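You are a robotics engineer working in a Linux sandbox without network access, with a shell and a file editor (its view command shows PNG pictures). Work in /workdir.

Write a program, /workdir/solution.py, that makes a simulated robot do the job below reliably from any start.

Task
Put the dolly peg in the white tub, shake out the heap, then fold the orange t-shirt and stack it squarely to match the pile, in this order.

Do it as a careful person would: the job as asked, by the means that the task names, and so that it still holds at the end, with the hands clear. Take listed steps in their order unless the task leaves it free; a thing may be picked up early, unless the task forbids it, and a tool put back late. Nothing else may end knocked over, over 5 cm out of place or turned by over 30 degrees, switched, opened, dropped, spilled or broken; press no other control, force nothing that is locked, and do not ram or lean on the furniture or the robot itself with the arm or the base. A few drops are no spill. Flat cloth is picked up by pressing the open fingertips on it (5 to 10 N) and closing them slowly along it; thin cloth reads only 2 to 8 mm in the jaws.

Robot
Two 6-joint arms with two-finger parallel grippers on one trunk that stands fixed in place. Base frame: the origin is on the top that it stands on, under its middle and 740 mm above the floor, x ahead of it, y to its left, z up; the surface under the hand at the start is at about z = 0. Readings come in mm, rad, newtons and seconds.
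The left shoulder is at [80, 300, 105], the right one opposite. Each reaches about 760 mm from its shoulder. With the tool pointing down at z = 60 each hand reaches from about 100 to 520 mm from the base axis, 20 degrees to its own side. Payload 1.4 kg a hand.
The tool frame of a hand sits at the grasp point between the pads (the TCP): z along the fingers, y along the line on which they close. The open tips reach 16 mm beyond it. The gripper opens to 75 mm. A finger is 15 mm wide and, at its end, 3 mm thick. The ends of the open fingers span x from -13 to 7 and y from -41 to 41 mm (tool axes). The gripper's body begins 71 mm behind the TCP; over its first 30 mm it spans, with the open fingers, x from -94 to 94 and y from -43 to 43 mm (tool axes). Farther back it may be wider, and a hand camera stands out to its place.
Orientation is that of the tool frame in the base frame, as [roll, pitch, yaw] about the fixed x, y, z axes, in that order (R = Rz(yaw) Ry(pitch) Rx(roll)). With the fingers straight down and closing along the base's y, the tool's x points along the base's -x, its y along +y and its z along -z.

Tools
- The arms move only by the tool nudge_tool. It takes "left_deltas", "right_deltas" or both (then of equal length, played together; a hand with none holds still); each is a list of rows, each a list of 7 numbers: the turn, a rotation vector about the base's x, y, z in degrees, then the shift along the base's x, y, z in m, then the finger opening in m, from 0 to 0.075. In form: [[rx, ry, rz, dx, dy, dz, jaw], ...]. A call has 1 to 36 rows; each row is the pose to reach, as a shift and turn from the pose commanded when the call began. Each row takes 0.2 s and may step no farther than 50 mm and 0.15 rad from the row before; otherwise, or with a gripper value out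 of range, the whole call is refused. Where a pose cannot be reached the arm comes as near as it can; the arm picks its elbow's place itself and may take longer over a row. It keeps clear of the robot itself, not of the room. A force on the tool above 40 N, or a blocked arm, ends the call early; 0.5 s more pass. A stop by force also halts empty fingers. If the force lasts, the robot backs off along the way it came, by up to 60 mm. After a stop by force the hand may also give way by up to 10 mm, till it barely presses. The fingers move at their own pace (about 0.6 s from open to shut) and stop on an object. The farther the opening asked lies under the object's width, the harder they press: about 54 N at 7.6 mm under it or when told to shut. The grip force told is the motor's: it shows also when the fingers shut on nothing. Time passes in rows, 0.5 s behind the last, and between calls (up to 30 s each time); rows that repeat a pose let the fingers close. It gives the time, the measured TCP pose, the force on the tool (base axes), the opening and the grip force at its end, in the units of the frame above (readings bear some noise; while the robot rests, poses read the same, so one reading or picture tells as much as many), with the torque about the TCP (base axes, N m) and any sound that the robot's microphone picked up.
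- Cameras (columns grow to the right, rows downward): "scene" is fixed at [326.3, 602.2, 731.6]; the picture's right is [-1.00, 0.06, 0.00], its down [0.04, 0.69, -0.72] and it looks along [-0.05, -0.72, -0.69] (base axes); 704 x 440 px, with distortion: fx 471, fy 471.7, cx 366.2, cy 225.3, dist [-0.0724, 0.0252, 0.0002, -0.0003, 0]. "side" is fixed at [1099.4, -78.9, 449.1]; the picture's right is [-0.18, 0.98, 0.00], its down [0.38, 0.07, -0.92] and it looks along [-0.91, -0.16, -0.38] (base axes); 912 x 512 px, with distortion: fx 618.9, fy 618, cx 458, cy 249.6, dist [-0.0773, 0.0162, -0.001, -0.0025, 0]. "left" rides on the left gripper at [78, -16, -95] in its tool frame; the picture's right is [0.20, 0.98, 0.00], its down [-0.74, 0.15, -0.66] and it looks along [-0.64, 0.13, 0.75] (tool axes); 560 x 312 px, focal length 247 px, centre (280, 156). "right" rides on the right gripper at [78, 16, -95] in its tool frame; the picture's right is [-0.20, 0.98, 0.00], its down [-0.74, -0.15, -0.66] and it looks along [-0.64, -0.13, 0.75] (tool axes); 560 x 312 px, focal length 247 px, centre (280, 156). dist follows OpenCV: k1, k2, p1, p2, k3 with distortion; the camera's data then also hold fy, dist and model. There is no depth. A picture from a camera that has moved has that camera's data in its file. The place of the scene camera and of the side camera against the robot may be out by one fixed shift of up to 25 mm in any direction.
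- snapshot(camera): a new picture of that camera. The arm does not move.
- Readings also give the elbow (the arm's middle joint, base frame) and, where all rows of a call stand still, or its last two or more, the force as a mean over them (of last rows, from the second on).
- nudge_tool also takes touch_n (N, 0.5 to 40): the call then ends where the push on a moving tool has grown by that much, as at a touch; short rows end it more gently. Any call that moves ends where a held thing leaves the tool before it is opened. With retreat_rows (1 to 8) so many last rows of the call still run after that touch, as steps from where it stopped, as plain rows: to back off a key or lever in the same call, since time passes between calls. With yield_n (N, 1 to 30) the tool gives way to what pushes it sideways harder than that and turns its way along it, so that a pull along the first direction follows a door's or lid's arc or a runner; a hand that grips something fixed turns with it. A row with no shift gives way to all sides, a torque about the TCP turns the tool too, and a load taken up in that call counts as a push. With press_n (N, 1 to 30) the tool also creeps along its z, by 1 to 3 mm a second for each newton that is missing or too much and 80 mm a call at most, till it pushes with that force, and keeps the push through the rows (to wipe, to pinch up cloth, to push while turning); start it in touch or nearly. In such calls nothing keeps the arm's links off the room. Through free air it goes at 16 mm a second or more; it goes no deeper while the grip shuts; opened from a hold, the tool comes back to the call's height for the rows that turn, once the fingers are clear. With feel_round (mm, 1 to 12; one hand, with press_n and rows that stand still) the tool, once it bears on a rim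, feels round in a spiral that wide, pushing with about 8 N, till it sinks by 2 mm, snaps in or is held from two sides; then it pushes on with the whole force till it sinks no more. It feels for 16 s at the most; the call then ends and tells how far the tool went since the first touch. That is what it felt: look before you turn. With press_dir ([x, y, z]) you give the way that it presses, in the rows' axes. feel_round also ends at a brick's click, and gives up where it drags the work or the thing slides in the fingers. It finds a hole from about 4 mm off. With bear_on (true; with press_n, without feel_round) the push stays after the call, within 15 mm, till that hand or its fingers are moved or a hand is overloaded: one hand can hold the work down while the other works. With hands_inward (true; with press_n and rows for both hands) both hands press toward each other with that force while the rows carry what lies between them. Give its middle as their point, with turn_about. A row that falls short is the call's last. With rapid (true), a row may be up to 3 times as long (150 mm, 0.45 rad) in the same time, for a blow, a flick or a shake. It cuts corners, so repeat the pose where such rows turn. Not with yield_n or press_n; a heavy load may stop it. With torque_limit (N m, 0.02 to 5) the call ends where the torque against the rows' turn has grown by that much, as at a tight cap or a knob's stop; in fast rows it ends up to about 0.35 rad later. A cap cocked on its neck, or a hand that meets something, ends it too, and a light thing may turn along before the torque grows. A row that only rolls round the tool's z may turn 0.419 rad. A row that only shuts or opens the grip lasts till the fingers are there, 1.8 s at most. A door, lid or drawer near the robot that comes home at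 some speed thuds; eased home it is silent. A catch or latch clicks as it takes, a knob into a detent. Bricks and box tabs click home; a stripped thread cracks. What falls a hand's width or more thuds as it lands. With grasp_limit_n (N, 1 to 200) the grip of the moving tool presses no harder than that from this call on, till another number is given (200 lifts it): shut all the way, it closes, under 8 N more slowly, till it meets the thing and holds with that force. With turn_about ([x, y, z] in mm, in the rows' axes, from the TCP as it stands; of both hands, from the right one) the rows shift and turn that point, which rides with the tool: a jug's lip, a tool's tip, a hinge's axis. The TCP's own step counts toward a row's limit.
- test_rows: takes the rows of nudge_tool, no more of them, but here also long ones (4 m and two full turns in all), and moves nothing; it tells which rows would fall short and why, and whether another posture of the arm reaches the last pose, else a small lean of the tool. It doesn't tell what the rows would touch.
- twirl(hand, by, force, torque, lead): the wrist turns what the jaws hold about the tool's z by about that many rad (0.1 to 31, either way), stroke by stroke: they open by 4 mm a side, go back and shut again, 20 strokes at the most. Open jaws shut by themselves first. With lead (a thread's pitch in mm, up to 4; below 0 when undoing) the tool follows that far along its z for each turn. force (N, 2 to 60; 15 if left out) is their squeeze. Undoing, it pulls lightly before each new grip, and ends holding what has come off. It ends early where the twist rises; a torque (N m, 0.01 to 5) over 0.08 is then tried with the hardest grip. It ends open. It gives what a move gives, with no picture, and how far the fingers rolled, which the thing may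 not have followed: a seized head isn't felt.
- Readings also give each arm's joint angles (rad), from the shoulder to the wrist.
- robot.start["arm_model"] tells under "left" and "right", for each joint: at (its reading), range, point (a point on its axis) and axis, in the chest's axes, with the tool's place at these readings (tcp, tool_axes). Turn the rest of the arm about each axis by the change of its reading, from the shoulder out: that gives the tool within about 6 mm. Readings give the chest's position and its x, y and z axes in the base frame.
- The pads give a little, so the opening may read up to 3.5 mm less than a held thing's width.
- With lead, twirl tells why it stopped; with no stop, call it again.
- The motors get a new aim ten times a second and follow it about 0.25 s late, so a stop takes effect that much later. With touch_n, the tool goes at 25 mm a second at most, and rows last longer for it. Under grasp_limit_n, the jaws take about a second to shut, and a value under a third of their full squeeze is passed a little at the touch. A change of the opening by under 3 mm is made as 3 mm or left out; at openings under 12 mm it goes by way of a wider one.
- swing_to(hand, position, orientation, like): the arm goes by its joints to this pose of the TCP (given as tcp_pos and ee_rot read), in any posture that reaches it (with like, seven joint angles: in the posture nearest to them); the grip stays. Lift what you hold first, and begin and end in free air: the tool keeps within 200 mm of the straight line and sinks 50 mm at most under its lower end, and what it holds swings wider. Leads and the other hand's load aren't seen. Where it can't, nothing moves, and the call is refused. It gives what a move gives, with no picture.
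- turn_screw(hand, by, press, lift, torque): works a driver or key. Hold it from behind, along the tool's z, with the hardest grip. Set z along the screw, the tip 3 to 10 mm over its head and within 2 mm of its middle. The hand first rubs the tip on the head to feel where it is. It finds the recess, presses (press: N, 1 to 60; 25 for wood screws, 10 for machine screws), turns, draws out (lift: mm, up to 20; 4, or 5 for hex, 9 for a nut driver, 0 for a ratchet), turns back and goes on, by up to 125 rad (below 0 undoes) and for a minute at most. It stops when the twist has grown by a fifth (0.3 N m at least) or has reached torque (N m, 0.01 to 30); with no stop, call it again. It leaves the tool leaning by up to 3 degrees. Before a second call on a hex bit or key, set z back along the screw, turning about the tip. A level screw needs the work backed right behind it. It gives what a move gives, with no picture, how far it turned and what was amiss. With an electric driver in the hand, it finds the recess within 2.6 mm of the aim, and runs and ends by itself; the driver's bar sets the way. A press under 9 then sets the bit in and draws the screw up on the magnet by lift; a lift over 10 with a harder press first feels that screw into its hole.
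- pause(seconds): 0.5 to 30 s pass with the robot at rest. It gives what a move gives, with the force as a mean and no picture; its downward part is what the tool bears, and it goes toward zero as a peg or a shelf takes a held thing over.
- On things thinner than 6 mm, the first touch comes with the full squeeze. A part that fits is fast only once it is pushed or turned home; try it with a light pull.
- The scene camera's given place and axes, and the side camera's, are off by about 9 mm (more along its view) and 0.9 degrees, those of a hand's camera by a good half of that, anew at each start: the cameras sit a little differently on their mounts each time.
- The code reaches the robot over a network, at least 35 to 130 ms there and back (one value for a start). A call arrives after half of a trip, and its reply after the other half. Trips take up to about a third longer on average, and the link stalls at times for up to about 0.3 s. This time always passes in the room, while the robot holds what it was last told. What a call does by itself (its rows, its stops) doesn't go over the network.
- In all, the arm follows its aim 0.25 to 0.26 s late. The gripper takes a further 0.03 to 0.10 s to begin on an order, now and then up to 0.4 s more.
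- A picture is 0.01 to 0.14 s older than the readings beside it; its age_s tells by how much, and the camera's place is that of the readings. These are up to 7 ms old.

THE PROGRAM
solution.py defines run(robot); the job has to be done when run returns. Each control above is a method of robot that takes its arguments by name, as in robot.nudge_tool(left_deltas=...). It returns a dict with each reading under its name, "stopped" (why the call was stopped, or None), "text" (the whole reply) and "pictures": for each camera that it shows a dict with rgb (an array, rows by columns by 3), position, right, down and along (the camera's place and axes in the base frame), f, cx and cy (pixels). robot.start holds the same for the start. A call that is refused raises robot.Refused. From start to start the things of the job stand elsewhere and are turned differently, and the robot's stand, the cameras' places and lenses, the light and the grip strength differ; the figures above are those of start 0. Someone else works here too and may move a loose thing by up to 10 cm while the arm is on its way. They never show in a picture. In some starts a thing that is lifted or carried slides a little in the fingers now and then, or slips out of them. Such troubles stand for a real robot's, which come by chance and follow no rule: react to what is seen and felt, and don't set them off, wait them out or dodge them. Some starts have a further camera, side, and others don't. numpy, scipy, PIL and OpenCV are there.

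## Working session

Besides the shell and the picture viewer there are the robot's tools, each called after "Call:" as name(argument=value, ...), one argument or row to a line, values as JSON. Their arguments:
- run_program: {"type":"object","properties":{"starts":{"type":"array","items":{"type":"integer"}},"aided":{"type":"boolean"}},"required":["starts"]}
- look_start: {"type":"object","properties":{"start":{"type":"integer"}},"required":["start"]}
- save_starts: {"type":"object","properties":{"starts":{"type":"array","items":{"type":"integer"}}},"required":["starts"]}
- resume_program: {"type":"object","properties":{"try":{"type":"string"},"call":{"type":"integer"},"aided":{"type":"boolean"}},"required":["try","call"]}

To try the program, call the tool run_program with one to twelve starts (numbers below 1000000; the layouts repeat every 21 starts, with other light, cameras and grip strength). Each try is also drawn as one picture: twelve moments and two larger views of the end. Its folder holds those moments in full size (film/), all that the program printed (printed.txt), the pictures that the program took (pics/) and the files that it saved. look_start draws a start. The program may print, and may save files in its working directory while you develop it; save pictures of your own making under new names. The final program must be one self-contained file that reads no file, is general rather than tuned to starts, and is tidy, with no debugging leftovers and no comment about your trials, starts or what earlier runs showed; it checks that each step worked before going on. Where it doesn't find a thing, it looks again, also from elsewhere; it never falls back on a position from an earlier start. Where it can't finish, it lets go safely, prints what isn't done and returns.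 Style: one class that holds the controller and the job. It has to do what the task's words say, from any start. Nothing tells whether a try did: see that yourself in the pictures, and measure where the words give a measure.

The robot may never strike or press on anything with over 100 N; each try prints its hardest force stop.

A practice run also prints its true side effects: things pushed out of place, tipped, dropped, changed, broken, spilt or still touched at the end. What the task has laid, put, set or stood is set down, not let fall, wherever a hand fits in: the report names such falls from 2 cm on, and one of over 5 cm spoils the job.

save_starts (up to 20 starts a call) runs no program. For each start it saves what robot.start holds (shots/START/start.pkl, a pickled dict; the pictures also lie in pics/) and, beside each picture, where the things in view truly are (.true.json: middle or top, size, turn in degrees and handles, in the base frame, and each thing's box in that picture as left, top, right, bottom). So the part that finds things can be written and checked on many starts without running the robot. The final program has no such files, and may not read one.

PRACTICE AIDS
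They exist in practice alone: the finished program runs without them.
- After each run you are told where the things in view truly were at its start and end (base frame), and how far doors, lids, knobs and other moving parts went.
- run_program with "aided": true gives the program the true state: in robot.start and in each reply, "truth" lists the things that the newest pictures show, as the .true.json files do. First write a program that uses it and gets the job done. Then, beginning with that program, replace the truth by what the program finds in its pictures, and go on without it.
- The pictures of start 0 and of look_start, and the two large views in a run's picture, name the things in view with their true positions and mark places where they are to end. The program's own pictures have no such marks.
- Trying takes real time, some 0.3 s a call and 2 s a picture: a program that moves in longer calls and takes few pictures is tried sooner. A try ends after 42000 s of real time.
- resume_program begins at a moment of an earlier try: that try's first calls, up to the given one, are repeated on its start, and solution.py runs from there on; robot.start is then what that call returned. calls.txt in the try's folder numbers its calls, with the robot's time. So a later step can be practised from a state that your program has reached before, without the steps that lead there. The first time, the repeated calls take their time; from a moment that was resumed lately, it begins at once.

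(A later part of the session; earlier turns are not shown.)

```bash
cd /workdir; cat src/00_head.py src/10_kin.py src/20_motion.py
```

```text
"""Peg into the tub, then shake out, fold and stack the t-shirt. Units are mm and rad."""
import re

import cv2
import numpy as np
from scipy.ndimage import map_coordinates
from scipy.optimize import least_squares
from scipy.spatial.transform import Rotation

PI = np.pi
UP = np.array([0.0, 0.0, 1.0])
HANDS = ('left', 'right')
SIDE = {'left': 1, 'right': -1}

# Arm geometry.
BASE_X, BASE_Y, SHOULDER_R, SHOULDER_Z = 60.0, 300.0, 20.0, 105.0
UPPER_ARM, FOREARM, BEND, WRIST, HAND, HAND_OFFSET = 264.0, 252.3, 0.2402, 74.4, 165.9, 44.0
LOW = np.array([-2.583, -1.535, 0.035, -1.535, 0.035, -2.059])
HIGH = np.array([3.019, 2.059, 3.054, 1.535, 3.106, 2.059])
FRICTION = np.radians([0.35, 0.85, 1.0, 1.5, 0.95, 0.8])
STIFFNESS = np.array([80, 80, 80, 10, 10, 10]) * 1000.0
TIP, CLEAR = 16.0, 40.0
BODY = np.array([[94, y, z] for y in (-30, 30) for z in (-107, -83)]
                + [[x, y, -71] for x in (-94, 20) for y in (-43, 43)]
                + [[-94, y, -240] for y in (-35, 35)], float)
# Balls (x, y, z, radius) that fill the gripper, the wrist, the forearm and the upper arm, each in its own axes.
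BALLS = [np.array(part, float) for part in (
    [[-4, 0, -7, 18], [-30, 0, -48, 24], [-44, 32, -84, 18], [-44, -36, -84, 18], [-88, 0, -82, 24],
     [-44, 0, -132, 28], [117, -24, -110, 19], [60, -14, -126, 10], [15, -10, -145, 10]],
    [[0, 0, 0, 30], [-45, 0, 0, 28], [-87, 0, -5, 32], [0, 0, -72, 40]],
    [[0, 0, -67, 34], [0, 0, -130, 37], [0, 0, -185, 38], [10, 0, -250, 58]],
    [[0, 0, 170, 45], [0, 0, 90, 45], [0, 0, 0, 55]])]
RADII = np.concatenate(BALLS)[:, 3]
# The same with the room that the hand and the wrist need from their own upper arm.
PADDED = RADII[:13] + np.where(np.arange(13) == 6, 2, 32)
MAST = np.array([[-5.0, 0, 35, 60], [-20, 0, 130, 45], [BASE_X, BASE_Y, 40, 55], [BASE_X, -BASE_Y, 40, 55]])

# Hand cameras.
FOCAL, CENTRE = 247.0, np.array([280.0, 156.0])
APEX = np.array([6.0, 0.0, TIP])
MAT = np.array([112.0, 131.0, 113.0])

# Postures from which a hand's camera overlooks the table; both arms share those for calibration.
SURVEY = [{'left': [-0.39, -0.36, 1.64, 1.32, 0.69, 1.92], 'right': [0.08, -0.07, 1.52, 1.4, 0.57, 1.9]},
          {'left': [-0.16, -0.04, 1.35, 1.37, 1.04, 1.36], 'right': [-0.13, -0.2, 1.51, 1.38, 1.03, 1.35]},
          {'left': [0.41, -0.04, 1.67, 1.36, 0.98, 1.23], 'right': [0.41, 0.37, 1.25, 0.95, 1.08, 1.4]}]
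PARK = [-0.4, -0.5, 1.4, 1.45, 1.57, 0.0]
CALIBRATION = [[0.29, 0.10, 1.45, 1.40, 1.71, -0.67], [0.89, -0.49, 2.14, 1.16, 2.60, -1.70],
               [0.55, 0.55, 0.90, 1.24, 2.34, -1.84], [0.27, -0.15, 1.72, 1.32, 1.22, 0.49],
               [-0.17, -0.26, 1.86, 1.39, 1.25, 1.66], [-0.41, -0.31, 2.01, 1.28, 0.51, 1.82]]

# The table top: roughly its right, left and near edges, and the grid of its map.
TABLE = np.array([-415.0, 398.0, -55.0])
CELL, ORIGIN, GRID = 2.0, np.array([0.0, -420.0]), (420, 500)
# The line (y) along which the shirt is laid out.
MIDDLE = 45.0
# The force (N) with which the fingertips are pressed on cloth, beyond the joints' friction.
PINCH = 5.0
# The pile: its height, how its weight spreads, how far off it can be pressed, and with what force (N).
PILE, GYRATION, REACH, PRESS = 42.0, 105.0, 712.0, 11.0
# How far before the pile a push begins.
STANDOFF = 42.0


class Mishap(RuntimeError):
    """A step went wrong in a way that a new look and a new try may mend."""


class Job:
    """The controller of the two arms and the job that they do."""

    def __init__(self, robot):
        self.robot, self.state = robot, robot.start
        self.error = {h: np.zeros(12) for h in HANDS}
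        self.table = np.append(TABLE, 0.0)
        self.command = {h: self.reading(h) for h in HANDS}
        self.goal = {h: self.reading(h) for h in HANDS}
        self.lead = {h: np.zeros(6) for h in HANDS}
        self.jaw = {h: 75.0 for h in HANDS}
        self.adrift = set()
        self.fingers, self.balance = {}, {h: np.ones(3) for h in HANDS}
        self.blocks, self.depth = {}, 0.0

    # ---- Kinematics ----

    @staticmethod
    def forward(hand, q):
        """Tool position and axes for joint angles (any number of sets)."""
        s, q = SIDE[hand], np.asarray(q, float)
        yaw, fore, lean = -s * q[..., 0], q[..., 1] + q[..., 2] - BEND, q[..., 1:4].sum(-1)
        r = SHOULDER_R + UPPER_ARM * np.sin(q[..., 1]) + FOREARM * np.sin(fore) + WRIST * np.sin(lean)
        z = SHOULDER_Z + UPPER_ARM * np.cos(q[..., 1]) + FOREARM * np.cos(fore) + WRIST * np.cos(lean)
        axes = Job.euler('ZYX', yaw, lean, s * (PI / 2 - q[..., 4])) @ Job.euler('ZYX', -s * q[..., 5], 0, 0)
        wrist = np.stack([BASE_X + r * np.cos(yaw), s * BASE_Y + r * np.sin(yaw), z], -1)
        return wrist + axes @ [HAND_OFFSET, 0, HAND], axes

    @staticmethod
    def inverse(hand, point, axes):
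        """Joint angles for tool poses, and how far each stays from the limits."""
        s = SIDE[hand]
        w = point - axes @ [HAND_OFFSET, 0, HAND] - [BASE_X, s * BASE_Y, SHOULDER_Z]
        yaw = np.arctan2(w[..., 1], w[..., 0])
        cos, sin = np.cos(yaw)[..., None], np.sin(yaw)[..., None]
        ahead = cos * axes[..., 0, :] + sin * axes[..., 1, :]
        across = cos * axes[..., 1, :] - sin * axes[..., 0, :]
        lean = (np.arctan2(ahead[..., 2], axes[..., 2, 2]) + PI / 4) % (2 * PI) - PI / 4
        r = np.hypot(w[..., 0], w[..., 1]) - SHOULDER_R - WRIST * np.sin(lean)
        z = w[..., 2] - WRIST * np.cos(lean)
        stretch = (r * r + z * z - UPPER_ARM ** 2 - FOREARM ** 2) / (2 * UPPER_ARM * FOREARM)
        elbow = np.arccos(np.clip(stretch, -1, 1))
        shoulder = np.arctan2(r, z) - np.arctan2(FOREARM * np.sin(elbow), UPPER_ARM + FOREARM * np.cos(elbow))
        q = np.stack([-s * yaw, shoulder, elbow + BEND, lean - shoulder - elbow - BEND,
                      PI / 2 + s * np.arcsin(np.clip(across[..., 2], -1, 1)),
                      -s * np.arctan2(across[..., 0], across[..., 1])], -1)
        bent = np.where(stretch > 1, 10 * (1 - stretch), elbow) - 0.2
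        return q, np.minimum(np.minimum(q - LOW, HIGH - q).min(-1), bent)

    @staticmethod
    def euler(order, *angles):
        angles = np.stack(np.broadcast_arrays(*angles), -1)
        return Rotation.from_euler(order, angles.reshape(-1, 3)).as_matrix().reshape(angles.shape + (3,))

    @staticmethod
    def tool(heading, pitch=0.0, roll=0.0):
        """Fingers down with the camera toward heading; pitch points them away from the camera."""
        return Job.euler('ZYX', heading + PI, PI - pitch, roll)

    @staticmethod
    def unit(angle):
        return np.array([np.cos(angle), np.sin(angle)])

    @staticmethod
    def heading(vector):
        return np.arctan2(vector[1], vector[0])

    @staticmethod
    def wrap(angle):
        return (angle + PI) % (2 * PI) - PI

    def balls(self, hand, q):
        """Centres of the balls that fill an arm."""
        s, q = SIDE[hand], np.asarray(q, float)
        point, axes = self.forward(hand, q)
        links = [self.euler('ZYX', -s * q[..., 0], lean, 0)
                 for lean in (q[..., 1:4].sum(-1), q[..., 1] + q[..., 2] - BEND, q[..., 1])]
        wrist = point - axes @ [HAND_OFFSET, 0, HAND]
        fourth = wrist - WRIST * links[0][..., 2]
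        shoulder = fourth - FOREARM * links[1][..., 2] - UPPER_ARM * links[2][..., 2]
        return np.concatenate([origin[..., None, :] + (part[:, :3] * [1, s, 1]) @ np.swapaxes(frame, -1, -2)
                               for part, origin, frame in zip(BALLS, (point, wrist, fourth, shoulder), (axes, *links))], -2)

    @staticmethod
    def gap(first, second, first_radii=RADII, second_radii=RADII):
        apart = np.linalg.norm(first[..., :, None, :] - second[..., None, :, :], axis=-1)
        return (apart - first_radii[:, None] - second_radii).min((-1, -2))

    def headroom(self, balls, radii):
        """The least distance of sets of balls from the things that stand on the table."""
        least = np.full(balls.shape[:-2], 100.0)
        for block in self.blocks.values():
            inside = (balls - np.append(block['centre'], 0)) @ self.euler('ZYX', block['along'], 0, 0)
            beyond = abs(inside) - [block['length'] / 2, block['width'] / 2, block['height']]
            apart = np.linalg.norm(np.maximum(beyond, 0), axis=-1) + np.minimum(beyond.max(-1), 0)
            least = np.minimum(least, (apart - radii).min(-1))
        return least

    def crowding(self, q):
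        """By how much postures come too near to the robot itself and to the things on the table."""
        balls = {h: self.balls(h, q[h]) for h in q}
        short = sum(np.maximum(-self.gap(b[..., :13, :], b[..., -3:, :], PADDED, RADII[-3:]), 0)
                    + np.maximum(-self.gap(b[..., :13, :], MAST[:, :3], RADII[:13], MAST[:, 3]), 0)
                    + np.maximum(12 - self.headroom(b[..., 1:13, :], RADII[1:13]), 0) for b in balls.values())
        both = [balls[h] if h in q else self.balls(h, self.goal[h]) for h in HANDS]
        return short + np.maximum(CLEAR - self.gap(*both), 0)

    def postures(self, points, wanted, near=None, level=False, floor=10.0, ahead=0.0):
        """Joint angles that bring hands to points, clear of each other, with tools nearest to the wanted axes.

        With near, they keep close to those angles; with level, the two fingertips of a hand are equally high;
        with ahead, the points lie that far beyond the grasp points.
        """
        rng = np.random.default_rng(0)

        def rate(hand, axes):
            point = points[hand] - ahead * axes[..., 2]
            q, margin = self.inverse(hand, point, axes)
            cost = ((axes - wanted[hand]) ** 2).sum((1, 2)) + 100 * np.maximum(0.12 - margin, 0)
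            cost += 0.3 * np.maximum(floor - (point[:, 2:] + axes[:, 2] @ BODY.T).min(1), 0)
            cost += 150 * level * axes[:, 2, 1] ** 2
            return q, cost if near is None else cost + 0.2 * ((q - near[hand]) ** 2).sum(1)

        best = {}
        for hand in points:
            tries = np.concatenate([wanted[hand][None], Rotation.random(3000, random_state=1).as_matrix()])
            best[hand] = tries[np.argsort(rate(hand, tries)[1])[:4]]
        for spread in (0.35, 0.25, 0.15, 0.1, 0.05, 0.03, 0.015):
            tries, q, cost = {}, {}, 0
            for hand in points:
                turns = rng.normal(0, spread, (4, 150, 3)) * (rng.random((4, 150, 1)) < 0.75)
                turns[:, 0] = 0
                tries[hand] = Rotation.from_rotvec(turns.reshape(-1, 3)).as_matrix() @ np.repeat(best[hand], 150, 0)
                q[hand], own = rate(hand, tries[hand])
                cost = cost + own
            order = np.argsort(cost + 0.06 * self.crowding(q))
            best = {h: tries[h][order[:4]] for h in points}
        for hand in points:
            if self.inverse(hand, points[hand] - ahead * best[hand][0][:, 2], best[hand][0])[1] < 0:
                raise Mishap(f'the {hand} hand does not reach {np.round(points[hand])}')
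        return {h: q[h][order[0]] for h in points}

    def posture(self, hand, point, wanted, **options):
        return self.postures({hand: np.asarray(point, float)}, {hand: wanted}, **options)[hand]

    # ---- Motion ----

    def reading(self, hand):
        return np.delete(np.array(self.state[hand + '_joint angles'], float), 2)

    def joints(self, hand):
        return self.reading(hand) + self.error[hand][:6]

    def place(self, hand):
        """Where the tool is."""
        return self.forward(hand, self.joints(hand))[0]

    def tips(self, hand):
        """Where the fingertips are."""
        point, axes = self.forward(hand, self.joints(hand))
        return point + TIP * axes[:, 2]

    def aim(self, hand):
        """The pose that the tool was last sent to."""
        return self.forward(hand, self.goal[hand])

    def width(self, hand):
        return self.state[hand + '_grip_width']

    def send(self, commands, jaws, **options):
        """Plays rows of joint commands and openings; goes on after a row that falls only a little short."""
        rows, rapid = {}, False
        for hand, q in commands.items():
            points, axes = self.forward(hand, np.vstack([self.command[hand], q]))
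            turns = Rotation.from_matrix(axes @ axes[0].T)
            steps = np.linalg.norm(np.diff(points, axis=0), axis=1)
            rapid |= bool(steps.max() > 49.5 or (turns[1:] * turns[:-1].inv()).magnitude().max() > 0.148)
            rows[hand + '_deltas'] = np.c_[turns[1:].as_rotvec(degrees=True), (points[1:] - points[0]) / 1000,
                                           np.asarray(jaws[hand]) / 1000].round(7).tolist()
        self.state = self.robot.nudge_tool(**rows, **options, rapid=rapid)
        text, count = self.state['text'], len(q)
        ended = re.search(r'(?:stopped in|as the arm can:) row (\d+)', text)
        played = min(int(ended[1]), count) if ended else count
        for hand, q in commands.items():
            self.command[hand], self.jaw[hand] = q[played - 1], jaws[hand][played - 1]
        if not ended and not self.state['stopped']:
            return
        self.adrift.update(commands)
        short = np.array(re.findall(r'short by ([\d.]+) mm and ([\d.]+) rad', text), float)
        if self.state['stopped'] or not len(short) or (short > [12, 0.12]).any():
            for hand in HANDS if self.state['stopped'] else commands:
                if self.state['stopped']:
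                    self.command[hand] = self.reading(hand)
                self.goal[hand], self.lead[hand] = self.command[hand] + self.error[hand][:6], np.zeros(6)
            raise Mishap('a move was cut short')
        if played < count:
            self.send({h: q[played:] for h, q in commands.items()}, {h: j[played:] for h, j in jaws.items()}, **options)

    def move(self, ways, jaws=None, step=30.0, hold=0, rows=1):
        """Leads the hands together through their postures, commanding ahead of the joints' friction."""
        paths = {h: [self.goal[h]] for h in ways}
        for leg in zip(*(np.reshape(way, (-1, 6)) for way in ways.values())):
            count = rows
            for hand, q in zip(ways, leg):
                points, axes = self.forward(hand, np.linspace(paths[hand][-1], q, 9))
                turn = Rotation.from_matrix(axes[1:] @ axes[:-1].transpose(0, 2, 1)).magnitude().max()
                shift = np.linalg.norm(np.diff(points, axis=0), axis=1).max()
                count = max(count, int(np.ceil(8 * shift / step)), int(np.ceil(8 * turn / min(0.1 + step / 400, 0.33))))
            for hand, q in zip(ways, leg):
                paths[hand] += list(np.linspace(paths[hand][-1], q, count + 1)[1:])
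        commands, openings = {}, {}
        for hand, path in paths.items():
            jaw = (jaws or {}).get(hand, self.jaw[hand])
            openings[hand] = [*np.linspace(self.jaw[hand], jaw, len(path))[1:], *[jaw] * hold]
            commands[hand] = []
            for q in path[1:] + path[-1:] * hold:
                self.lead[hand] = np.clip(self.lead[hand] + 3 * (q - self.goal[hand]), -FRICTION, FRICTION)
                self.goal[hand] = q
                commands[hand].append(self.joint_command(hand))
        for first in range(0, len(commands[hand]), 36):
            part = slice(first, first + 36)
            self.send({h: commands[h][part] for h in ways}, {h: openings[h][part] for h in ways})

    def joint_command(self, hand):
        q = self.goal[hand] - self.error[hand][:6] + self.lead[hand]
        return np.clip(q, LOW + [0, 0, BEND + 0.05, 0, 0, 0] + 0.01, HIGH - 0.01)

    def settle(self, hands, within=3.0):
        """Takes out what friction has left of the way to the goal."""
        hands = [h for h in hands if np.linalg.norm(self.place(h) - self.aim(h)[0]) > within]
        for hand in hands:
            miss, pull = self.goal[hand] - self.joints(hand), self.command[hand] - self.reading(hand)
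            ahead = np.sign(miss) * np.clip(pull * np.sign(miss), FRICTION, 2 * FRICTION)
            self.lead[hand] = np.where(abs(miss) < 0.003, pull - miss, ahead)
        if hands:
            self.send({h: [self.joint_command(h)] for h in hands}, {h: [self.jaw[h]] for h in hands})

    def shifted(self, shifts, postures=None):
        """Postures (the last goals, unless others are given) with the tools moved by shifts."""
        postures, points, axes, moved = postures or self.goal, {}, {}, {}
        for hand, shift in shifts.items():
            point, axes[hand] = self.forward(hand, postures[hand])
            points[hand] = point + shift
            moved[hand], margin = self.inverse(hand, points[hand], axes[hand])
            if margin < 0.05:
                del moved[hand]
        if len(moved) == len(shifts) and (self.crowding(moved) < 8 or max(s[2] for s in shifts.values()) < 0):
            return moved
        return self.postures(points, axes, near=postures)

    def touch_down(self, postures, depth):
        """Goes to postures and from there gently down by a depth."""
        ways = {}
        for hand, q in postures.items():
            point, axes = self.forward(hand, q)
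            ways[hand] = [q, *self.inverse(hand, point - np.outer([0.4, 0.7, 1], depth * UP), axes)[0]]
        self.move(ways, step=22, hold=1)

    def load(self, hand, q, force):
        """How far the joints' command must lie beyond a posture for the tool to push with a force."""
        point, axes = self.forward(hand, q + np.r_[np.zeros((1, 6)), 1e-3 * np.eye(6)])
        tips = point + TIP * axes[..., 2]
        return (tips[1:] - tips[0]) / 1e-3 @ force / STIFFNESS

    def set_jaws(self, jaws):
        self.send({h: [self.command[h]] for h in jaws}, {h: [jaw] for h, jaw in jaws.items()})

    def rise(self, hands, height=170.0):
        """Lifts hands straight up to a height."""
        low = {h: (height - self.aim(h)[0][2]) * UP for h in hands if self.aim(h)[0][2] < height - 5}
        if low:
            self.move(self.shifted(low), step=60)

    def withdraw(self):
        """Lifts both hands clear of the work."""
        for _ in range(3):
            try:
                self.rise(HANDS)
                break
            except Mishap:
                pass
        for hand in list(self.adrift):
            self.regain(hand)

    def travel(self, postures, jaws=None, hold=0):
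        """Moves through free air, and takes the way up again where it is cut short."""
        for step in (90, 45, 30):
            try:
                return self.move(postures, jaws, step=step, hold=hold)
            except Mishap:
                self.withdraw()
        raise RuntimeError('an arm is stuck')

    def regain(self, hand):
        """Sets the command anew after a move that was cut short, since rows count from the command."""
        point, axes = self.forward(hand, self.command[hand])
        try:
            self.state = self.robot.swing_to(hand=hand, position=point.tolist(),
                                             orientation=Rotation.from_matrix(axes).as_euler('xyz').tolist())
            self.adrift.discard(hand)
        except self.robot.Refused:
            pass
```

```bash
cd /workdir; cat src/30_vision.py src/40_peg.py
```

```text
    # ---- Cameras ----

    def view(self, hand):
        picture = self.robot.snapshot(camera=hand)['pictures'][hand]
        rgb = cv2.GaussianBlur(picture['rgb'].astype(np.float32), (0, 0), 0.7)
        return {'hand': hand, 'rgb': rgb * self.balance[hand], 'reading': self.reading(hand),
                'shut': self.width(hand) < 1, 'arms': [self.balls(h, self.joints(h)) for h in HANDS]}

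    @staticmethod
    def mount(hand, error):
        """Place and axes (right, down, along) of a hand's camera in the tool frame."""
        s = SIDE[hand]
        axes = Job.euler('ZYX', PI / 2 - s * 0.2043, 0, 0) @ Job.euler('ZYX', 0, 0, -0.7168)
        return np.array([78, -16 * s, -95]) + error[9:12], Rotation.from_rotvec(error[6:9]).as_matrix() @ axes

    def camera(self, hand, reading, error):
        point, axes = self.forward(hand, reading + error[:6])
        shift, turn = self.mount(hand, error)
        return point + axes @ shift, axes @ turn

    def eye(self, view):
        return self.camera(view['hand'], view['reading'], self.error[view['hand']])

    def project(self, view, points):
        centre, axes = self.eye(view)
        seen = (points - centre) @ axes
        pixels = CENTRE + FOCAL * seen[..., :2] / np.maximum(seen[..., 2:], 1)
        return np.where(seen[..., 2:] > 1, pixels, -1e4)

    @staticmethod
    def tint(rgb, plus, minus):
        return (rgb[..., plus] - rgb[..., minus]) / (rgb.sum(-1) + 30)

    def table_edges(self, view):
        """Two points (edge number, column, row) of each table edge that a view shows."""
        green, red = self.tint(view['rgb'], 1, 0), view['rgb'][..., 0]
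        level, across, found = np.median(green[green > 0.02]), np.arange(-36, 36, 0.5), []
        (right, left, near), rng = TABLE, np.random.default_rng(0)
        for edge, (first, last, outward) in enumerate((((near, right, 0), (1100, right, 0), (0, -1, 0)),
                                                       ((near, left, 0), (1100, left, 0), (0, 1, 0)),
                                                       ((near, right, 0), (near, left, 0), (-1, 0, 0)))):
            points = np.linspace(first, last, 200)
            pixels = self.project(view, points)
            inside = (abs(pixels - CENTRE) < CENTRE + 25).all(1)
            if inside.sum() < 5:
                continue
            start, end = pixels[inside][[0, -1]]
            along = (end - start) / np.linalg.norm(end - start)
            normal = np.array([-along[1], along[0]])
            normal *= np.sign(normal @ (self.project(view, points[inside][0] + outward) - start))
            steps = []
            for s in np.arange(0, np.linalg.norm(end - start), 4):
                scan = (start + s * along + across[:, None] * normal - 0.5).T[::-1]
                g, r = (map_coordinates(layer, scan, order=1, cval=np.nan) for layer in (green, red))
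                for j in 12 + np.nonzero((g[12:-13] > 0.35 * level) & (g[13:-12] <= 0.35 * level))[0]:
                    if (g[j - 11:j - 4].min() > 0.5 * level and g[j + 5:j + 11].max() < -0.02
                            and r[j:j + 6].max() > r[j - 10:j - 5].mean() + 15):
                        rise = np.clip(np.diff(r[j - 4:j + 5]), 0, None) ** 2
                        steps.append((s, np.average(across[j - 4:j + 4] + 0.25, weights=rise)))
            if len(steps) < 12:
                continue
            s, off = np.array(steps).T
            pairs = [p for p in rng.choice(len(s), (60, 2)) if abs(s[p[0]] - s[p[1]]) > 15]
            fits = [abs(off - np.polyval(np.polyfit(s[p], off[p], 1), s)) < 1 for p in pairs]
            good = max(fits, key=np.sum, default=s < 0)
            if good.sum() >= 12:
                line = np.polyfit(s[good], off[good], 1)
                for at in s[good].mean() + s[good].std() * np.array([-1, 1]):
                    found.append((edge, *(start + at * along + np.polyval(line, at) * normal)))
        return found

    def find_fingers(self, hand, views):
        """Keeps the outline of the shut fingers, which are dark in every view; gives their tip's pixel."""
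        light = np.median([np.maximum(self.tint(v['rgb'], 1, 0) * 12, self.tint(v['rgb'], 0, 2) * 4)
                           for v in views], 0)
        _, labels = cv2.connectedComponents(cv2.morphologyEx(np.uint8(light < 0.45), cv2.MORPH_OPEN, np.ones((2, 2))))
        mask = labels == labels[280, 280]
        rows, columns = np.nonzero(mask[100:, 250:310])
        top = rows < rows.min() + 3
        self.fingers[hand] = cv2.dilate(np.uint8(mask), np.ones((9, 9))) > 0
        return np.array([250.5 + columns[top].mean(), 100.0 + rows.min()])

    def calibrate(self):
        """Finds the joints' offsets and the cameras' seats from the table's edges and the fingertips."""
        views = []
        self.move(self.shifted(dict.fromkeys(HANDS, 120 * UP)), dict.fromkeys(HANDS, 0.0), step=60)
        for postures in [dict.fromkeys(HANDS, q) for q in CALIBRATION] + SURVEY[:1]:
            self.travel(postures, hold=3)
            views += [self.view(h) for h in HANDS]
        self.fit_calibration(views)

    def fit_calibration(self, views):
        tips, seen = {}, {}
        for hand in HANDS:
            own = [v for v in views if v['hand'] == hand]
            mat = np.median([np.nanmedian(self.from_above(v, v['rgb'])[40:380, 60:450], (0, 1)) for v in own], 0)
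            self.balance[hand] = np.float32(MAT / mat)
            for v in own:
                v['rgb'] *= self.balance[hand]
            tips[hand] = self.find_fingers(hand, own)
            seen[hand] = np.array([[*v['reading'], *e] for v in own for e in self.table_edges(v)]).reshape(-1, 9)
        spread = np.r_[np.tile([0.012, 0.01, 0.012, 0.03, 0.03, 0.03, 0.006, 0.006, 0.006, 3, 3, 3], 2), 8, 8, 8, 0.01]

        def misses(x):
            table, turn, out = TABLE + x[24:27], self.euler('ZYX', x[27], 0, 0), []
            anchors = np.array([[0, table[0], 0], [0, table[1], 0], [table[2], 0, 0]]) @ turn.T
            for hand, error in zip(HANDS, x[:24].reshape(2, 12)):
                shift, axes = self.mount(hand, error)
                tip = (APEX - shift) @ axes
                out.append(CENTRE + FOCAL * tip[:2] / tip[2] - tips[hand])
                edge = seen[hand][:, 6].astype(int)
                centre, axes = self.camera(hand, seen[hand][:, :6], error)
                line = np.einsum('nji,nj->ni', axes, np.cross(anchors[edge] - centre, turn.T[edge // 2]))
                out.append(((line[:, :2] * (seen[hand][:, 7:] - CENTRE)).sum(1) + FOCAL * line[:, 2])
                           / np.hypot(line[:, 0], line[:, 1]))
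            return np.concatenate(out)

        x = np.zeros(28)
        for scale in (4.0, 0.7):
            x = least_squares(lambda y: np.r_[np.arcsinh(misses(y) / scale) * scale / 0.7, y / spread],
                              x, x_scale=spread).x
        self.error = dict(zip(HANDS, x[:24].reshape(2, 12)))
        self.table = np.append(TABLE + x[24:27], x[27])
        for hand in HANDS:
            self.goal[hand] = self.command[hand] - self.lead[hand] + self.error[hand][:6]
        return misses(x)

    def from_above(self, view, layer, height=3.0):
        """A layer of a view, drawn on the map's grid as if all lay at one height; NaN where it is unseen."""
        rows, columns = np.indices(GRID)
        points = np.dstack([ORIGIN[0] + CELL * columns, ORIGIN[1] + CELL * rows, np.full(GRID, height)])
        pixels = np.float32(self.project(view, points) - 0.5)
        return cv2.remap(np.float32(layer), pixels[..., 0], pixels[..., 1], cv2.INTER_LINEAR, borderValue=(np.nan,) * 3)

    def hidden(self, view):
        """The pixels of a view that show the robot itself."""
        rgb, (centre, axes) = view['rgb'], self.eye(view)
        if view['shut']:
            mask = np.uint8(self.fingers[view['hand']])
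        else:
            grey = (self.tint(rgb, 1, 0) < 0.03) & (abs(self.tint(rgb, 0, 2)) < 0.15) & (rgb.sum(2) < 330)
            _, labels = cv2.connectedComponents(cv2.morphologyEx(np.uint8(grey), cv2.MORPH_OPEN, np.ones((3, 3))))
            mask = cv2.dilate(np.uint8(np.isin(labels, labels[240:][labels[240:] > 0])), np.ones((7, 7)))
        for hand, balls in zip(HANDS, view['arms']):
            first = 13 if hand == view['hand'] else 0
            for ball, radius in zip(balls[first:], RADII[first:]):
                depth = (ball - centre) @ axes[:, 2]
                if depth > 0.5 * np.linalg.norm(ball - centre):
                    cv2.circle(mask, np.int32(self.project(view, ball)).tolist(), int(FOCAL * (radius + 12) / depth), 1, -1)
        return mask > 0

    def colours(self, view):
        """Masks of a view for the mat, pale wood, the orange cloth, white and blue."""
        rgb = np.minimum(view['rgb'], 255 * self.balance[view['hand']].min())
        warm, green = self.tint(rgb, 0, 2), self.tint(rgb, 1, 0)
        mat = (green > 0.022) & (abs(warm) < 0.1)
        light = rgb.sum(2) / (np.median(rgb[mat].sum(1)) if mat.sum() > 3000 else 300)
        mat &= light < 1.45
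        return {'mat': mat, 'wood': ~mat & (warm > 0.075) & (green > -0.115) & (light > 0.8), 'orange': (warm > 0.15) & (green < -0.01),
                'white': ~mat & (abs(warm) <= 0.075) & (light > 0.75), 'pale': (warm < 0.13) & (light > 1.15),
                'blue': (warm < -0.1) & (self.tint(rgb, 2, 1) > 0.04)}

    def chart(self, views, kinds, height=3.0):
        """Map of the table: 1 where the views show one of these colours, 0 where not, NaN where unseen."""
        rows, columns = np.indices(GRID)
        x, y = ORIGIN[0] + CELL * columns, ORIGIN[1] + CELL * rows
        total, weights = np.zeros(GRID), np.zeros(GRID)
        for view in views:
            colours, centre = self.colours(view), self.eye(view)[0]
            shown = np.where(self.hidden(view), np.nan, np.any([colours[k] for k in kinds], 0))
            layer = self.from_above(view, shown, height)
            weight = np.isfinite(layer) / ((x - centre[0]) ** 2 + (y - centre[1]) ** 2 + centre[2] ** 2) ** 2
            total, weights = total + weight * np.nan_to_num(layer), weights + weight
        across = y - self.table[3] * x
        total[(across < self.table[0] + 14) | (across > self.table[1] - 14)] = 0
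        return total / np.where(weights > 0, weights, np.nan)

    @staticmethod
    def outlines(chart, least=300.0):
        """Outlines (mm) of the patches of a map, the largest first."""
        found = cv2.findContours(np.uint8(chart > 0.5), cv2.RETR_EXTERNAL, cv2.CHAIN_APPROX_NONE)[0]
        found = [np.float32(ORIGIN + CELL * c[:, 0]) for c in found]
        return sorted((c for c in found if cv2.contourArea(c) > least), key=cv2.contourArea, reverse=True)

    def box(self, outline):
        """Centre, length, width and the heading of the long side of the least rectangle round an outline."""
        centre, (a, b), angle = cv2.minAreaRect(outline)
        along = (np.radians(angle) + (PI / 2 if b > a else 0)) % PI
        return {'centre': np.array(centre), 'length': max(a, b) + CELL, 'width': min(a, b) + CELL, 'along': along}

    def overlook(self, hand, spot, height, pixel=(280, 70)):
        """A posture from which the camera looks steeply down on a spot and shows it at a pixel."""
        ray = np.append((np.array(pixel) - CENTRE) / FOCAL, 1)
        target, seed = np.append(spot, 0), np.array([0.0, 0.3, 1.2, 1.2, 1.1, 1.6])
        error = np.append(np.zeros(6), self.error[hand][6:])

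        def misses(q):
            centre, axes = self.camera(hand, q, error)
            sight = (target - centre) / np.linalg.norm(target - centre)
            return np.r_[(centre - target - height * UP) * [1, 1, 2], 900 * (axes @ ray / np.linalg.norm(ray) - sight),
                         25 * (q - seed)]

        return least_squares(misses, seed, bounds=(LOW + [0.15, 0.15, 0.65, 0.15, 0.15, 0.15], HIGH - 0.15)).x

    def survey(self):
        """Views of the working area from both hands."""
        self.withdraw()
        views = []
        for postures in SURVEY[::-1]:
            self.travel(postures, dict.fromkeys(HANDS, 0.0), hold=3)
            views += [self.view(h) for h in HANDS]
        return views

    # ---- The peg and the tub ----

    def find_peg(self, views):
        for outline in self.outlines(self.chart(views, ['wood'], 9.0)):
            peg = self.box(outline)
            if 70 < peg['length'] < 150 and peg['width'] < 38:
                return peg
        return None

    def find_tub(self, views):
        white = cv2.morphologyEx(np.nan_to_num(self.chart(views, ['white'], 24.0)), cv2.MORPH_OPEN, np.ones((3, 3)))
        for outline in self.outlines(white, 3000):
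            tub = self.box(outline)
            if 120 < tub['length'] < 190 and 85 < tub['width'] < 145 and cv2.contourArea(cv2.convexHull(outline)) > 11000:
                self.blocks['tub'] = {**tub, 'height': 45.0}
                return tub
        return None

    def search(self, name, find, spot=None, height=330.0):
        """Looks for a thing with the right hand: above the spot where it was last seen, then over the table."""
        spots = [] if spot is None else [spot]
        for spot in spots + [(x, y) for x in (500, 700, 300) for y in (-260, -60)]:
            self.withdraw()
            views = []
            for pixel in ((160, 110), (400, 110)):
                self.travel({'right': self.overlook('right', spot, height, pixel)}, hold=3)
                views.append(self.view('right'))
            thing = find(views)
            if thing is not None:
                return thing
        raise RuntimeError(f'the {name} was not found')

    def across(self, thing, height):
        """The right hand's posture at a height over a long thing, to close across it."""
        outward = self.heading(thing['centre'] - [BASE_X, -BASE_Y])
        heading = thing['along'] + PI * (np.cos(thing['along'] - outward) > 0.25)
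        return self.posture('right', np.append(thing['centre'], height), self.tool(heading))

    def take_peg(self, peg):
        """Closes the right hand on the peg; gives the tool's height at the grasp, or None."""
        self.move({'right': self.across(peg, 150.0)}, {'right': 75.0}, step=90)
        for _ in range(4):
            self.move({'right': self.across(peg, 100.0)}, hold=2)
            seen = self.find_peg([self.view('right')])
            if seen is None or np.linalg.norm(seen['centre'] - peg['centre']) > 120:
                return None
            moved, peg = np.linalg.norm(seen['centre'] - peg['centre']), seen
            if moved < 12:
                break
        self.move({'right': self.across(peg, 70.0)}, {'right': 36.0}, rows=2, hold=1)
        self.settle(['right'])
        self.touch_down({'right': self.across(peg, TIP + 14)}, 22.0)
        self.move(self.shifted({'right': (self.place('right')[2] + 2 - self.aim('right')[0][2]) * UP}))
        self.send({'right': [self.command['right']] * 3}, {'right': [0.0] * 3}, grasp_limit_n=25)
        height = self.place('right')[2]
        self.rise(['right'], 110.0)
        return height if 8 < self.width('right') < 24 else None

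    def put_peg_in_tub(self):
        tub = self.search('tub', self.find_tub)
        peg = None
        for _ in range(5):
            peg = self.search('peg', self.find_peg, None if peg is None else peg['centre'])
            if np.linalg.norm(peg['centre'] - tub['centre']) < 45:
                return tub
            height = self.take_peg(peg)
            if height is not None:
                tub = self.search('tub', self.find_tub, tub['centre'])
                self.move({'right': self.across(tub, 150.0)}, step=60)
                self.move({'right': self.across(tub, 95.0)})
                self.settle(['right'])
                if self.width('right') > 8:
                    self.touch_down({'right': self.across(tub, height + 18)}, 18.0)
                    self.set_jaws({'right': 30.0})
                    peg = tub
            self.rise(['right'])
            self.send({'right': [self.command['right']]}, {'right': [0.0]}, grasp_limit_n=200)
            tub = self.search('tub', self.find_tub, tub['centre'])
        raise RuntimeError('the peg did not get into the tub')
```

```bash
cd /workdir; cat src/50_cloth.py src/60_unfold.py
```

```text
    # ---- Handling cloth ----

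    def cloth(self, views):
        """The outline of the orange shirt."""
        found = self.outlines(self.chart(views, ['orange'], 5.0), 4000)
        if not found:
            raise RuntimeError('the shirt was not found')
        return found[0]

    def spot(self, tip, out, offset, axes, play=80.0):
        """A grasp at an offset from a tip of the outline; out leads off the cloth, play lets the tip wander along its edge."""
        out = out / np.linalg.norm(out)
        return {'tip': np.array(tip, float), 'out': out, 'offset': offset - self.depth * out, 'axes': axes, 'play': play}

    def closing(self, hand, point, line):
        """Upright tool axes that close along a line, with the camera on the side that suits the arm."""
        natural = self.heading(point - [BASE_X, SIDE[hand] * BASE_Y]) + PI - 0.45 * SIDE[hand]
        camera = self.heading(line) + PI / 2
        return self.tool(camera + PI * (np.cos(camera - natural) < 0))

    @staticmethod
    def leaning(axes, lean):
        """Tool axes tipped so that the fingers point toward a level vector, by its length in rad."""
        return Rotation.from_rotvec([lean[1], -lean[0], 0]).as_matrix() @ axes

    def fingertips(self, hand):
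        point, axes = self.aim(hand)
        return point + TIP * axes[:, 2]

    def grasps(self, spots, height):
        return self.postures({h: np.append(s['tip'] + s['offset'], height) for h, s in spots.items()},
                             {h: s['axes'] for h, s in spots.items()}, level=True, ahead=TIP)

    def rim(self, view, height):
        """The points of the shirt's outline that a view shows."""
        chart = self.chart([view], ['orange'], height)
        rim = (chart > 0.5) & (cv2.dilate(np.uint8(chart <= 0.5), np.ones((3, 3))) > 0)
        return ORIGIN + CELL * np.argwhere(rim)[:, ::-1]

    def refind(self, hand, spot, height):
        """Finds the tip of a spot anew from close by; the flatter the camera looks at it, the less that counts."""
        view = self.view(hand)
        sight = self.eye(view)[0] - np.append(spot['tip'], height)
        trust = np.interp(sight[2] / np.linalg.norm(sight), [0.5, 0.75], [0, 1])
        points = self.rim(view, height + 5) - spot['tip']
        points = points[np.linalg.norm(points, axis=1) < 50]
        if len(points) >= 10:
            score = points @ spot['out'] - (points @ spot['out'][::-1].dot(np.diag([-1, 1]))) ** 2 / spot['play']
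            spot['tip'] = spot['tip'] + trust * points[score > score.max() - 1.5].mean(0)
        elif trust > 0.5:
            raise Mishap('the cloth is not where it was seen')

    def pinch(self, spots, opening, height=0.0):
        """Presses open fingertips on the cloth, closes them along it and lifts it a little."""
        def raised(by):
            return self.shifted(dict.fromkeys(spots, by * UP), grasps)

        def pressed(postures):
            return {h: q + self.load(h, q, -PINCH * UP) for h, q in postures.items()}

        grasps = self.grasps(spots, height)
        high, low = raised(130), raised(55)
        self.move({h: [high[h], low[h]] for h in spots}, dict.fromkeys(spots, 75.0), step=70, hold=2)
        for hand, spot in spots.items():
            self.refind(hand, spot, height)
        grasps = self.grasps(spots, height)
        self.move(raised(35), dict.fromkeys(spots, opening), rows=2, hold=1)
        legs = raised(16), raised(8), raised(3), pressed(raised(3))
        self.move({h: [leg[h] for leg in legs] for h in spots}, step=22, hold=1)
        for _ in range(3):
            self.move(pressed(self.shifted({h: (self.place(h) - self.forward(h, grasps[h])[0]) * UP for h in spots}, grasps)))
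            try:
                self.move({h: self.goal[h] for h in spots}, dict.fromkeys(spots, 0.0), rows=3, hold=1)
                return self.carry(raised(25))
            except Mishap:
                if not self.state['stopped'] or max(self.jaw[h] for h in spots) == 0:
                    raise
        raise Mishap('the cloth keeps leaving the fingers')

    def carry(self, ways, step=45.0, hold=0):
        """Moves hands that hold cloth."""
        self.move(ways, step=step, hold=hold)
        if min(self.width(h) for h in ways) < 0.4:
            raise Mishap('the cloth is not in the fingers')

    def course(self, waypoints, axes=None):
        """Postures that take the fingertips through waypoints (each a point for every hand).

        The tools keep near to the axes, which are given once or for each waypoint, else near to their present ones.
        """
        near, ways = self.goal, {h: [] for h in waypoints[0]}
        axes = axes or self.axes()
        for points, wanted in zip(waypoints, axes if isinstance(axes, list) else [axes] * len(waypoints)):
            near = self.postures(points, wanted, near=near, ahead=TIP)
            for hand in ways:
                ways[hand].append(near[hand])
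        return ways

    def release(self, opening=45.0, away=None):
        """Lets go of cloth that the hands have brought down, and leaves it upward or by a level shift for each."""
        away = away or dict.fromkeys(HANDS, np.zeros(2))
        self.move({h: self.goal[h] for h in away}, dict.fromkeys(away, opening), hold=1)
        low, high = (self.shifted({h: np.append(part * away[h], z) for h in away}) for part, z in ((0.7, 10), (1, 65)))
        self.move({h: [low[h], high[h]] for h in away})

    def pair(self, x, z, span, y=MIDDLE, turn=0.0):
        """Points for the two hands, a span apart round a middle, side by side unless they are turned."""
        return {h: np.append([x, y] + SIDE[h] * span / 2 * self.unit(PI / 2 + turn), z) for h in HANDS}

    def axes(self):
        return {h: self.aim(h)[1] for h in HANDS}

    def facing(self, lean, turn=0.0, inside=False):
        """Tools side by side that lean toward each other, with the cameras outside or the left one inside."""
        return {'left': self.tool(turn - PI / 2, -lean) if inside else self.tool(turn + PI / 2, lean),
                'right': self.tool(turn - PI / 2, lean)}

    def stretch(self):
        """Draws the hands apart until the cloth between them is taut; gives their distance."""
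        for _ in range(16):
            span = self.place('left')[1] - self.place('right')[1]
            if self.aim('left')[0][1] - self.aim('right')[0][1] > span + 15:
                break
            self.carry(self.shifted({h: np.array([0, 13.0 * SIDE[h], 0]) for h in HANDS}))
        return span

    def shake(self):
        high = {h: self.goal[h] for h in HANDS}
        low = self.shifted(dict.fromkeys(HANDS, np.array([-30.0, 0, -70])))
        self.carry({h: [low[h], low[h], high[h], high[h]] * 2 for h in HANDS}, step=140)

    # ---- Shaking out and spreading ----

    def tip_spot(self, hand, tip, centre):
        out = (tip - centre) / np.linalg.norm(tip - centre)
        return self.spot(tip, out, -16 * out, self.closing(hand, tip, out[::-1] * [-1, 1]))

    def take_tips(self, left, right):
        self.pinch({'left': self.tip_spot('left', left, right), 'right': self.tip_spot('right', right, left)}, 40.0)

    def take_heap(self, outline, anew):
        """Takes the cloth by its two farthest tips or, anew, by one of them and the tip that stands out between.

        Where they lie close, one is first drawn away.
        """
        hull = cv2.convexHull(outline)[:, 0].astype(float)
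        apart = np.linalg.norm(hull[:, None] - hull, axis=-1)
        tips = hull[list(np.unravel_index(apart.argmax(), apart.shape))]
        if anew:
            apex = hull[abs((hull - tips[0]) @ self.unit(self.heading(tips[1] - tips[0]) + PI / 2)).argmax()]
            tips = [apex, max(tips, key=lambda p: np.linalg.norm(p - apex))]
        left, right = sorted(tips, key=lambda p: -p[1] - 0.3 * p[0])
        if np.linalg.norm(left - right) > 350 or anew:
            return self.take_tips(left, right)
        self.move({'right': PARK}, step=90)
        self.pinch({'left': self.tip_spot('left', left, right)}, 40.0)
        toward = np.array([480.0, 160.0]) - right
        left = right + 390 * toward / np.linalg.norm(toward)
        self.carry(self.course([{'left': np.append(left, 50)}]))
        self.move({'right': SURVEY[1]['right']}, step=90, hold=3)
        outline = self.cloth([self.view('right')])
        right = outline[np.linalg.norm(outline - left, axis=1).argmax()]
        self.pinch({'right': self.tip_spot('right', right, left)}, 40.0)

    def hang(self, height, span, inside=False):
        """Holds the cloth up, draws it taut from a span between the hands and shakes it; gives their distance."""
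        left, right = (self.fingertips(h) for h in HANDS)
        first, turn = np.linalg.norm((left - right)[:2]), self.wrap(self.heading(left - right) - PI / 2)
        way, axes = [], []
        if max(left[2], right[2]) < 100:
            way, axes = [{h: self.fingertips(h) + 100 * UP for h in HANDS}], [self.axes()]
        for part in np.linspace(0, 1, 2 + int(abs(turn) / 0.5))[1:]:
            x, y, z, wide = (1 - part) * np.r_[(left + right)[:2] / 2, 150, first] + part * np.array([330, MIDDLE, height, span])
            way.append(self.pair(x, z, wide, y, (1 - part) * turn))
            axes.append(self.facing(0.3, (1 - part) * turn, inside))
        self.carry(self.course(way, axes), step=70)
        span = self.stretch()
        self.shake()
        return span

    def unwind(self, upper, span):
        """Shakes the cloth as it hangs from one hand, so that what is wound round its held edge falls open."""
        lower = HANDS[upper == 'left']
        below = np.array([350, 30 + SIDE[lower] * 0.28 * span, 490 - 0.75 * span])
        ways = self.course([{upper: np.array([x, 30 + SIDE[upper] * 0.17 * span, z]), lower: below}
                            for x, z in ((385, 490), (315, 400))], self.facing(0.3))
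        self.carry({h: way[0] for h, way in ways.items()}, step=70)
        self.carry({h: [low, low, high, high] * 2 for h, (high, low) in ways.items()}, step=140)

    def shake_out(self):
        """Shakes the held cloth and lays it down, drawing it toward the robot."""
        span = self.hang(425, np.linalg.norm(self.place('left') - self.place('right')))
        for hand in HANDS:
            self.unwind(hand, span)
        self.carry(self.course([self.pair(330, 425, span - 10)], self.facing(0.3)), step=70)
        self.shake()
        way = ((530, 320), (510, 250), (390, 120), (265, 20), (215, 5))
        self.carry(self.course([self.pair(x, z, span, 15) for x, z in way], self.facing(0.3)))
        self.release()

    def find_hem(self, outline):
        """The corners of the hem where it lies flat (left, right, as seen from the neck), or None."""
        points = outline.astype(float)
        corners = [int(np.linalg.norm(points - c, axis=1).argmin()) for c in cv2.approxPolyDP(outline, 5, True)[:, 0]]
        best, least = None, 1.0
        for first in corners:
            ring = np.roll(points, -first, 0) - points[first]
            for last in (np.array(corners) - first) % len(points):
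                width = np.linalg.norm(ring[last])
                if not (270 < width < 345 and 45 < last < len(ring) - 90):
                    continue
                along = ring[last] / width
                inward = np.array([along[1], -along[0]])
                sides = np.array([ring[-45], ring[last + 45] - ring[last]])
                sides /= np.linalg.norm(sides, axis=1)[:, None]
                fault = (abs(ring[:last] @ inward).max() / 28) ** 2 + ((1 - sides @ inward) / 0.3).sum()
                if fault < least:
                    best, least = (points[first], points[first] + ring[last]), fault
        return best

    @staticmethod
    def corners(outline, out):
        """The corners (left, right, looking outward) of the end of an outline to which out leads."""
        left = out[::-1] * [-1, 1]
        return [outline[(outline @ (out + side * left)).argmax()].astype(float) for side in (1, -1)]

    def face_up(self, views, outline):
        """Whether the star on the shirt's front shows."""
        inside = cv2.fillPoly(np.zeros(GRID, np.uint8), [np.int32((outline - ORIGIN) / CELL)], 1)
        inside = cv2.distanceTransform(inside, cv2.DIST_L2, 3) * CELL > 30
        stars = [inside & (self.chart([view], ['pale'], 5.0) > 0.5) for view in views]
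        return max(star.sum() for star in stars) * CELL ** 2 > 700

    def take_hem(self, corners):
        """Takes the hem's corners (left, right, looking outward), with the hands facing each other."""
        left = (corners[0] - corners[1]) / np.linalg.norm(corners[0] - corners[1])
        out, sides = left[::-1] * [1, -1], [(corners[0], left), (corners[1], -left)]
        sides = sides if left @ [0.6, 1] > 0 else sides[::-1]
        axes = self.facing(0.25, self.heading(sides[0][1]) - PI / 2)
        self.pinch({hand: self.spot(tip, side + out, -14 * out - 13 * side, axes[hand])
                    for hand, (tip, side) in zip(HANDS, sides)}, 30.0)

    def spread(self, sideways):
        """Shakes the shirt by its hem and lays it down, drawing it toward the robot or to the right; gives that way.

        Taken up again from the side, the shirt has changed hands and so comes to lie on its other face.
        """
        span = self.hang(455, 250.0)
        if sideways:
            way = ((360, 50, 445, 0.5), (375, 60, 430, 1.0), (380, 85, 390, 1.45), (375, 115, 290, 1.5),
                   (360, 100, 200, 1.5), (350, 20, 105, 1.5), (345, -40, 30, 1.5), (345, -65, 8, 1.5))
        else:
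            way = ((515, 85, 455, 0), (622, 85, 425, 0), (608, 85, 370, 0), (480, 75, 245, 0), (340, 60, 115, 0),
                   (230, 48, 30, 0), (182, MIDDLE, 8, 0))
        self.carry(self.course([self.pair(x, z, span, y, turn) for x, y, z, turn in way],
                               [self.facing(0.3, turn) for *_, turn in way]))
        self.release()
        return self.unit(PI + way[-1][3])

    def put_down(self):
        """After a mishap: lays out across the table what a hand still holds, and lets go."""
        held = [h for h in HANDS if self.jaw[h] == 0 and self.width(h) > 0.4]
        try:
            if len(held) == 1 and self.aim(held[0])[0][2] > 100:
                hand, other = held[0], HANDS[held[0] == 'left']
                self.move({other: PARK}, step=90)
                way = [{hand: np.array([370, MIDDLE + SIDE[hand] * y, z])}
                       for y, z in ((-70, 380), (-70, 250), (110, 80), (200, 8))]
                self.move(self.course(way, self.facing(0.3)), step=45)
            elif held:
                self.move(self.course([{h: np.append(self.fingertips(h)[:2], 8) for h in held}]), step=45)
            self.release()
        except Mishap:
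            self.set_jaws(dict.fromkeys(HANDS, 45.0))

    def lies_flat(self, outline):
        shirt = self.measure(outline)
        return 280 < shirt['width'] < 340 and shirt['length'] > 370 and cv2.contourArea(outline) > 118000

    def flatten(self):
        """Shakes the shirt out and spreads it until it lies flat on its back with the neck far; gives its outline."""
        drawn, shakes, spreads = None, 0, 0
        for _ in range(14):
            try:
                views = self.survey()
                outline = self.cloth(views)
                neck_far = drawn is not None and drawn[0] < -0.7
                face_down = neck_far and not self.face_up(views, outline)
                if neck_far and not face_down and self.lies_flat(outline):
                    return outline
                hem = self.find_hem(outline) if drawn is None else self.corners(outline, drawn)
                if shakes and spreads < 5 and hem and 240 < np.linalg.norm(hem[0] - hem[1]) < 350:
                    spreads, self.depth = spreads + 1, 3.0 * (spreads % 3)
                    self.take_hem(hem)
                    drawn = None
                    drawn = self.spread(face_down)
                else:
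                    drawn, spreads = None, 0
                    self.take_heap(outline, shakes % 2)
                    self.shake_out()
                    shakes += 1
            except Mishap:
                self.put_down()
        raise RuntimeError('the shirt did not come to lie flat')
```

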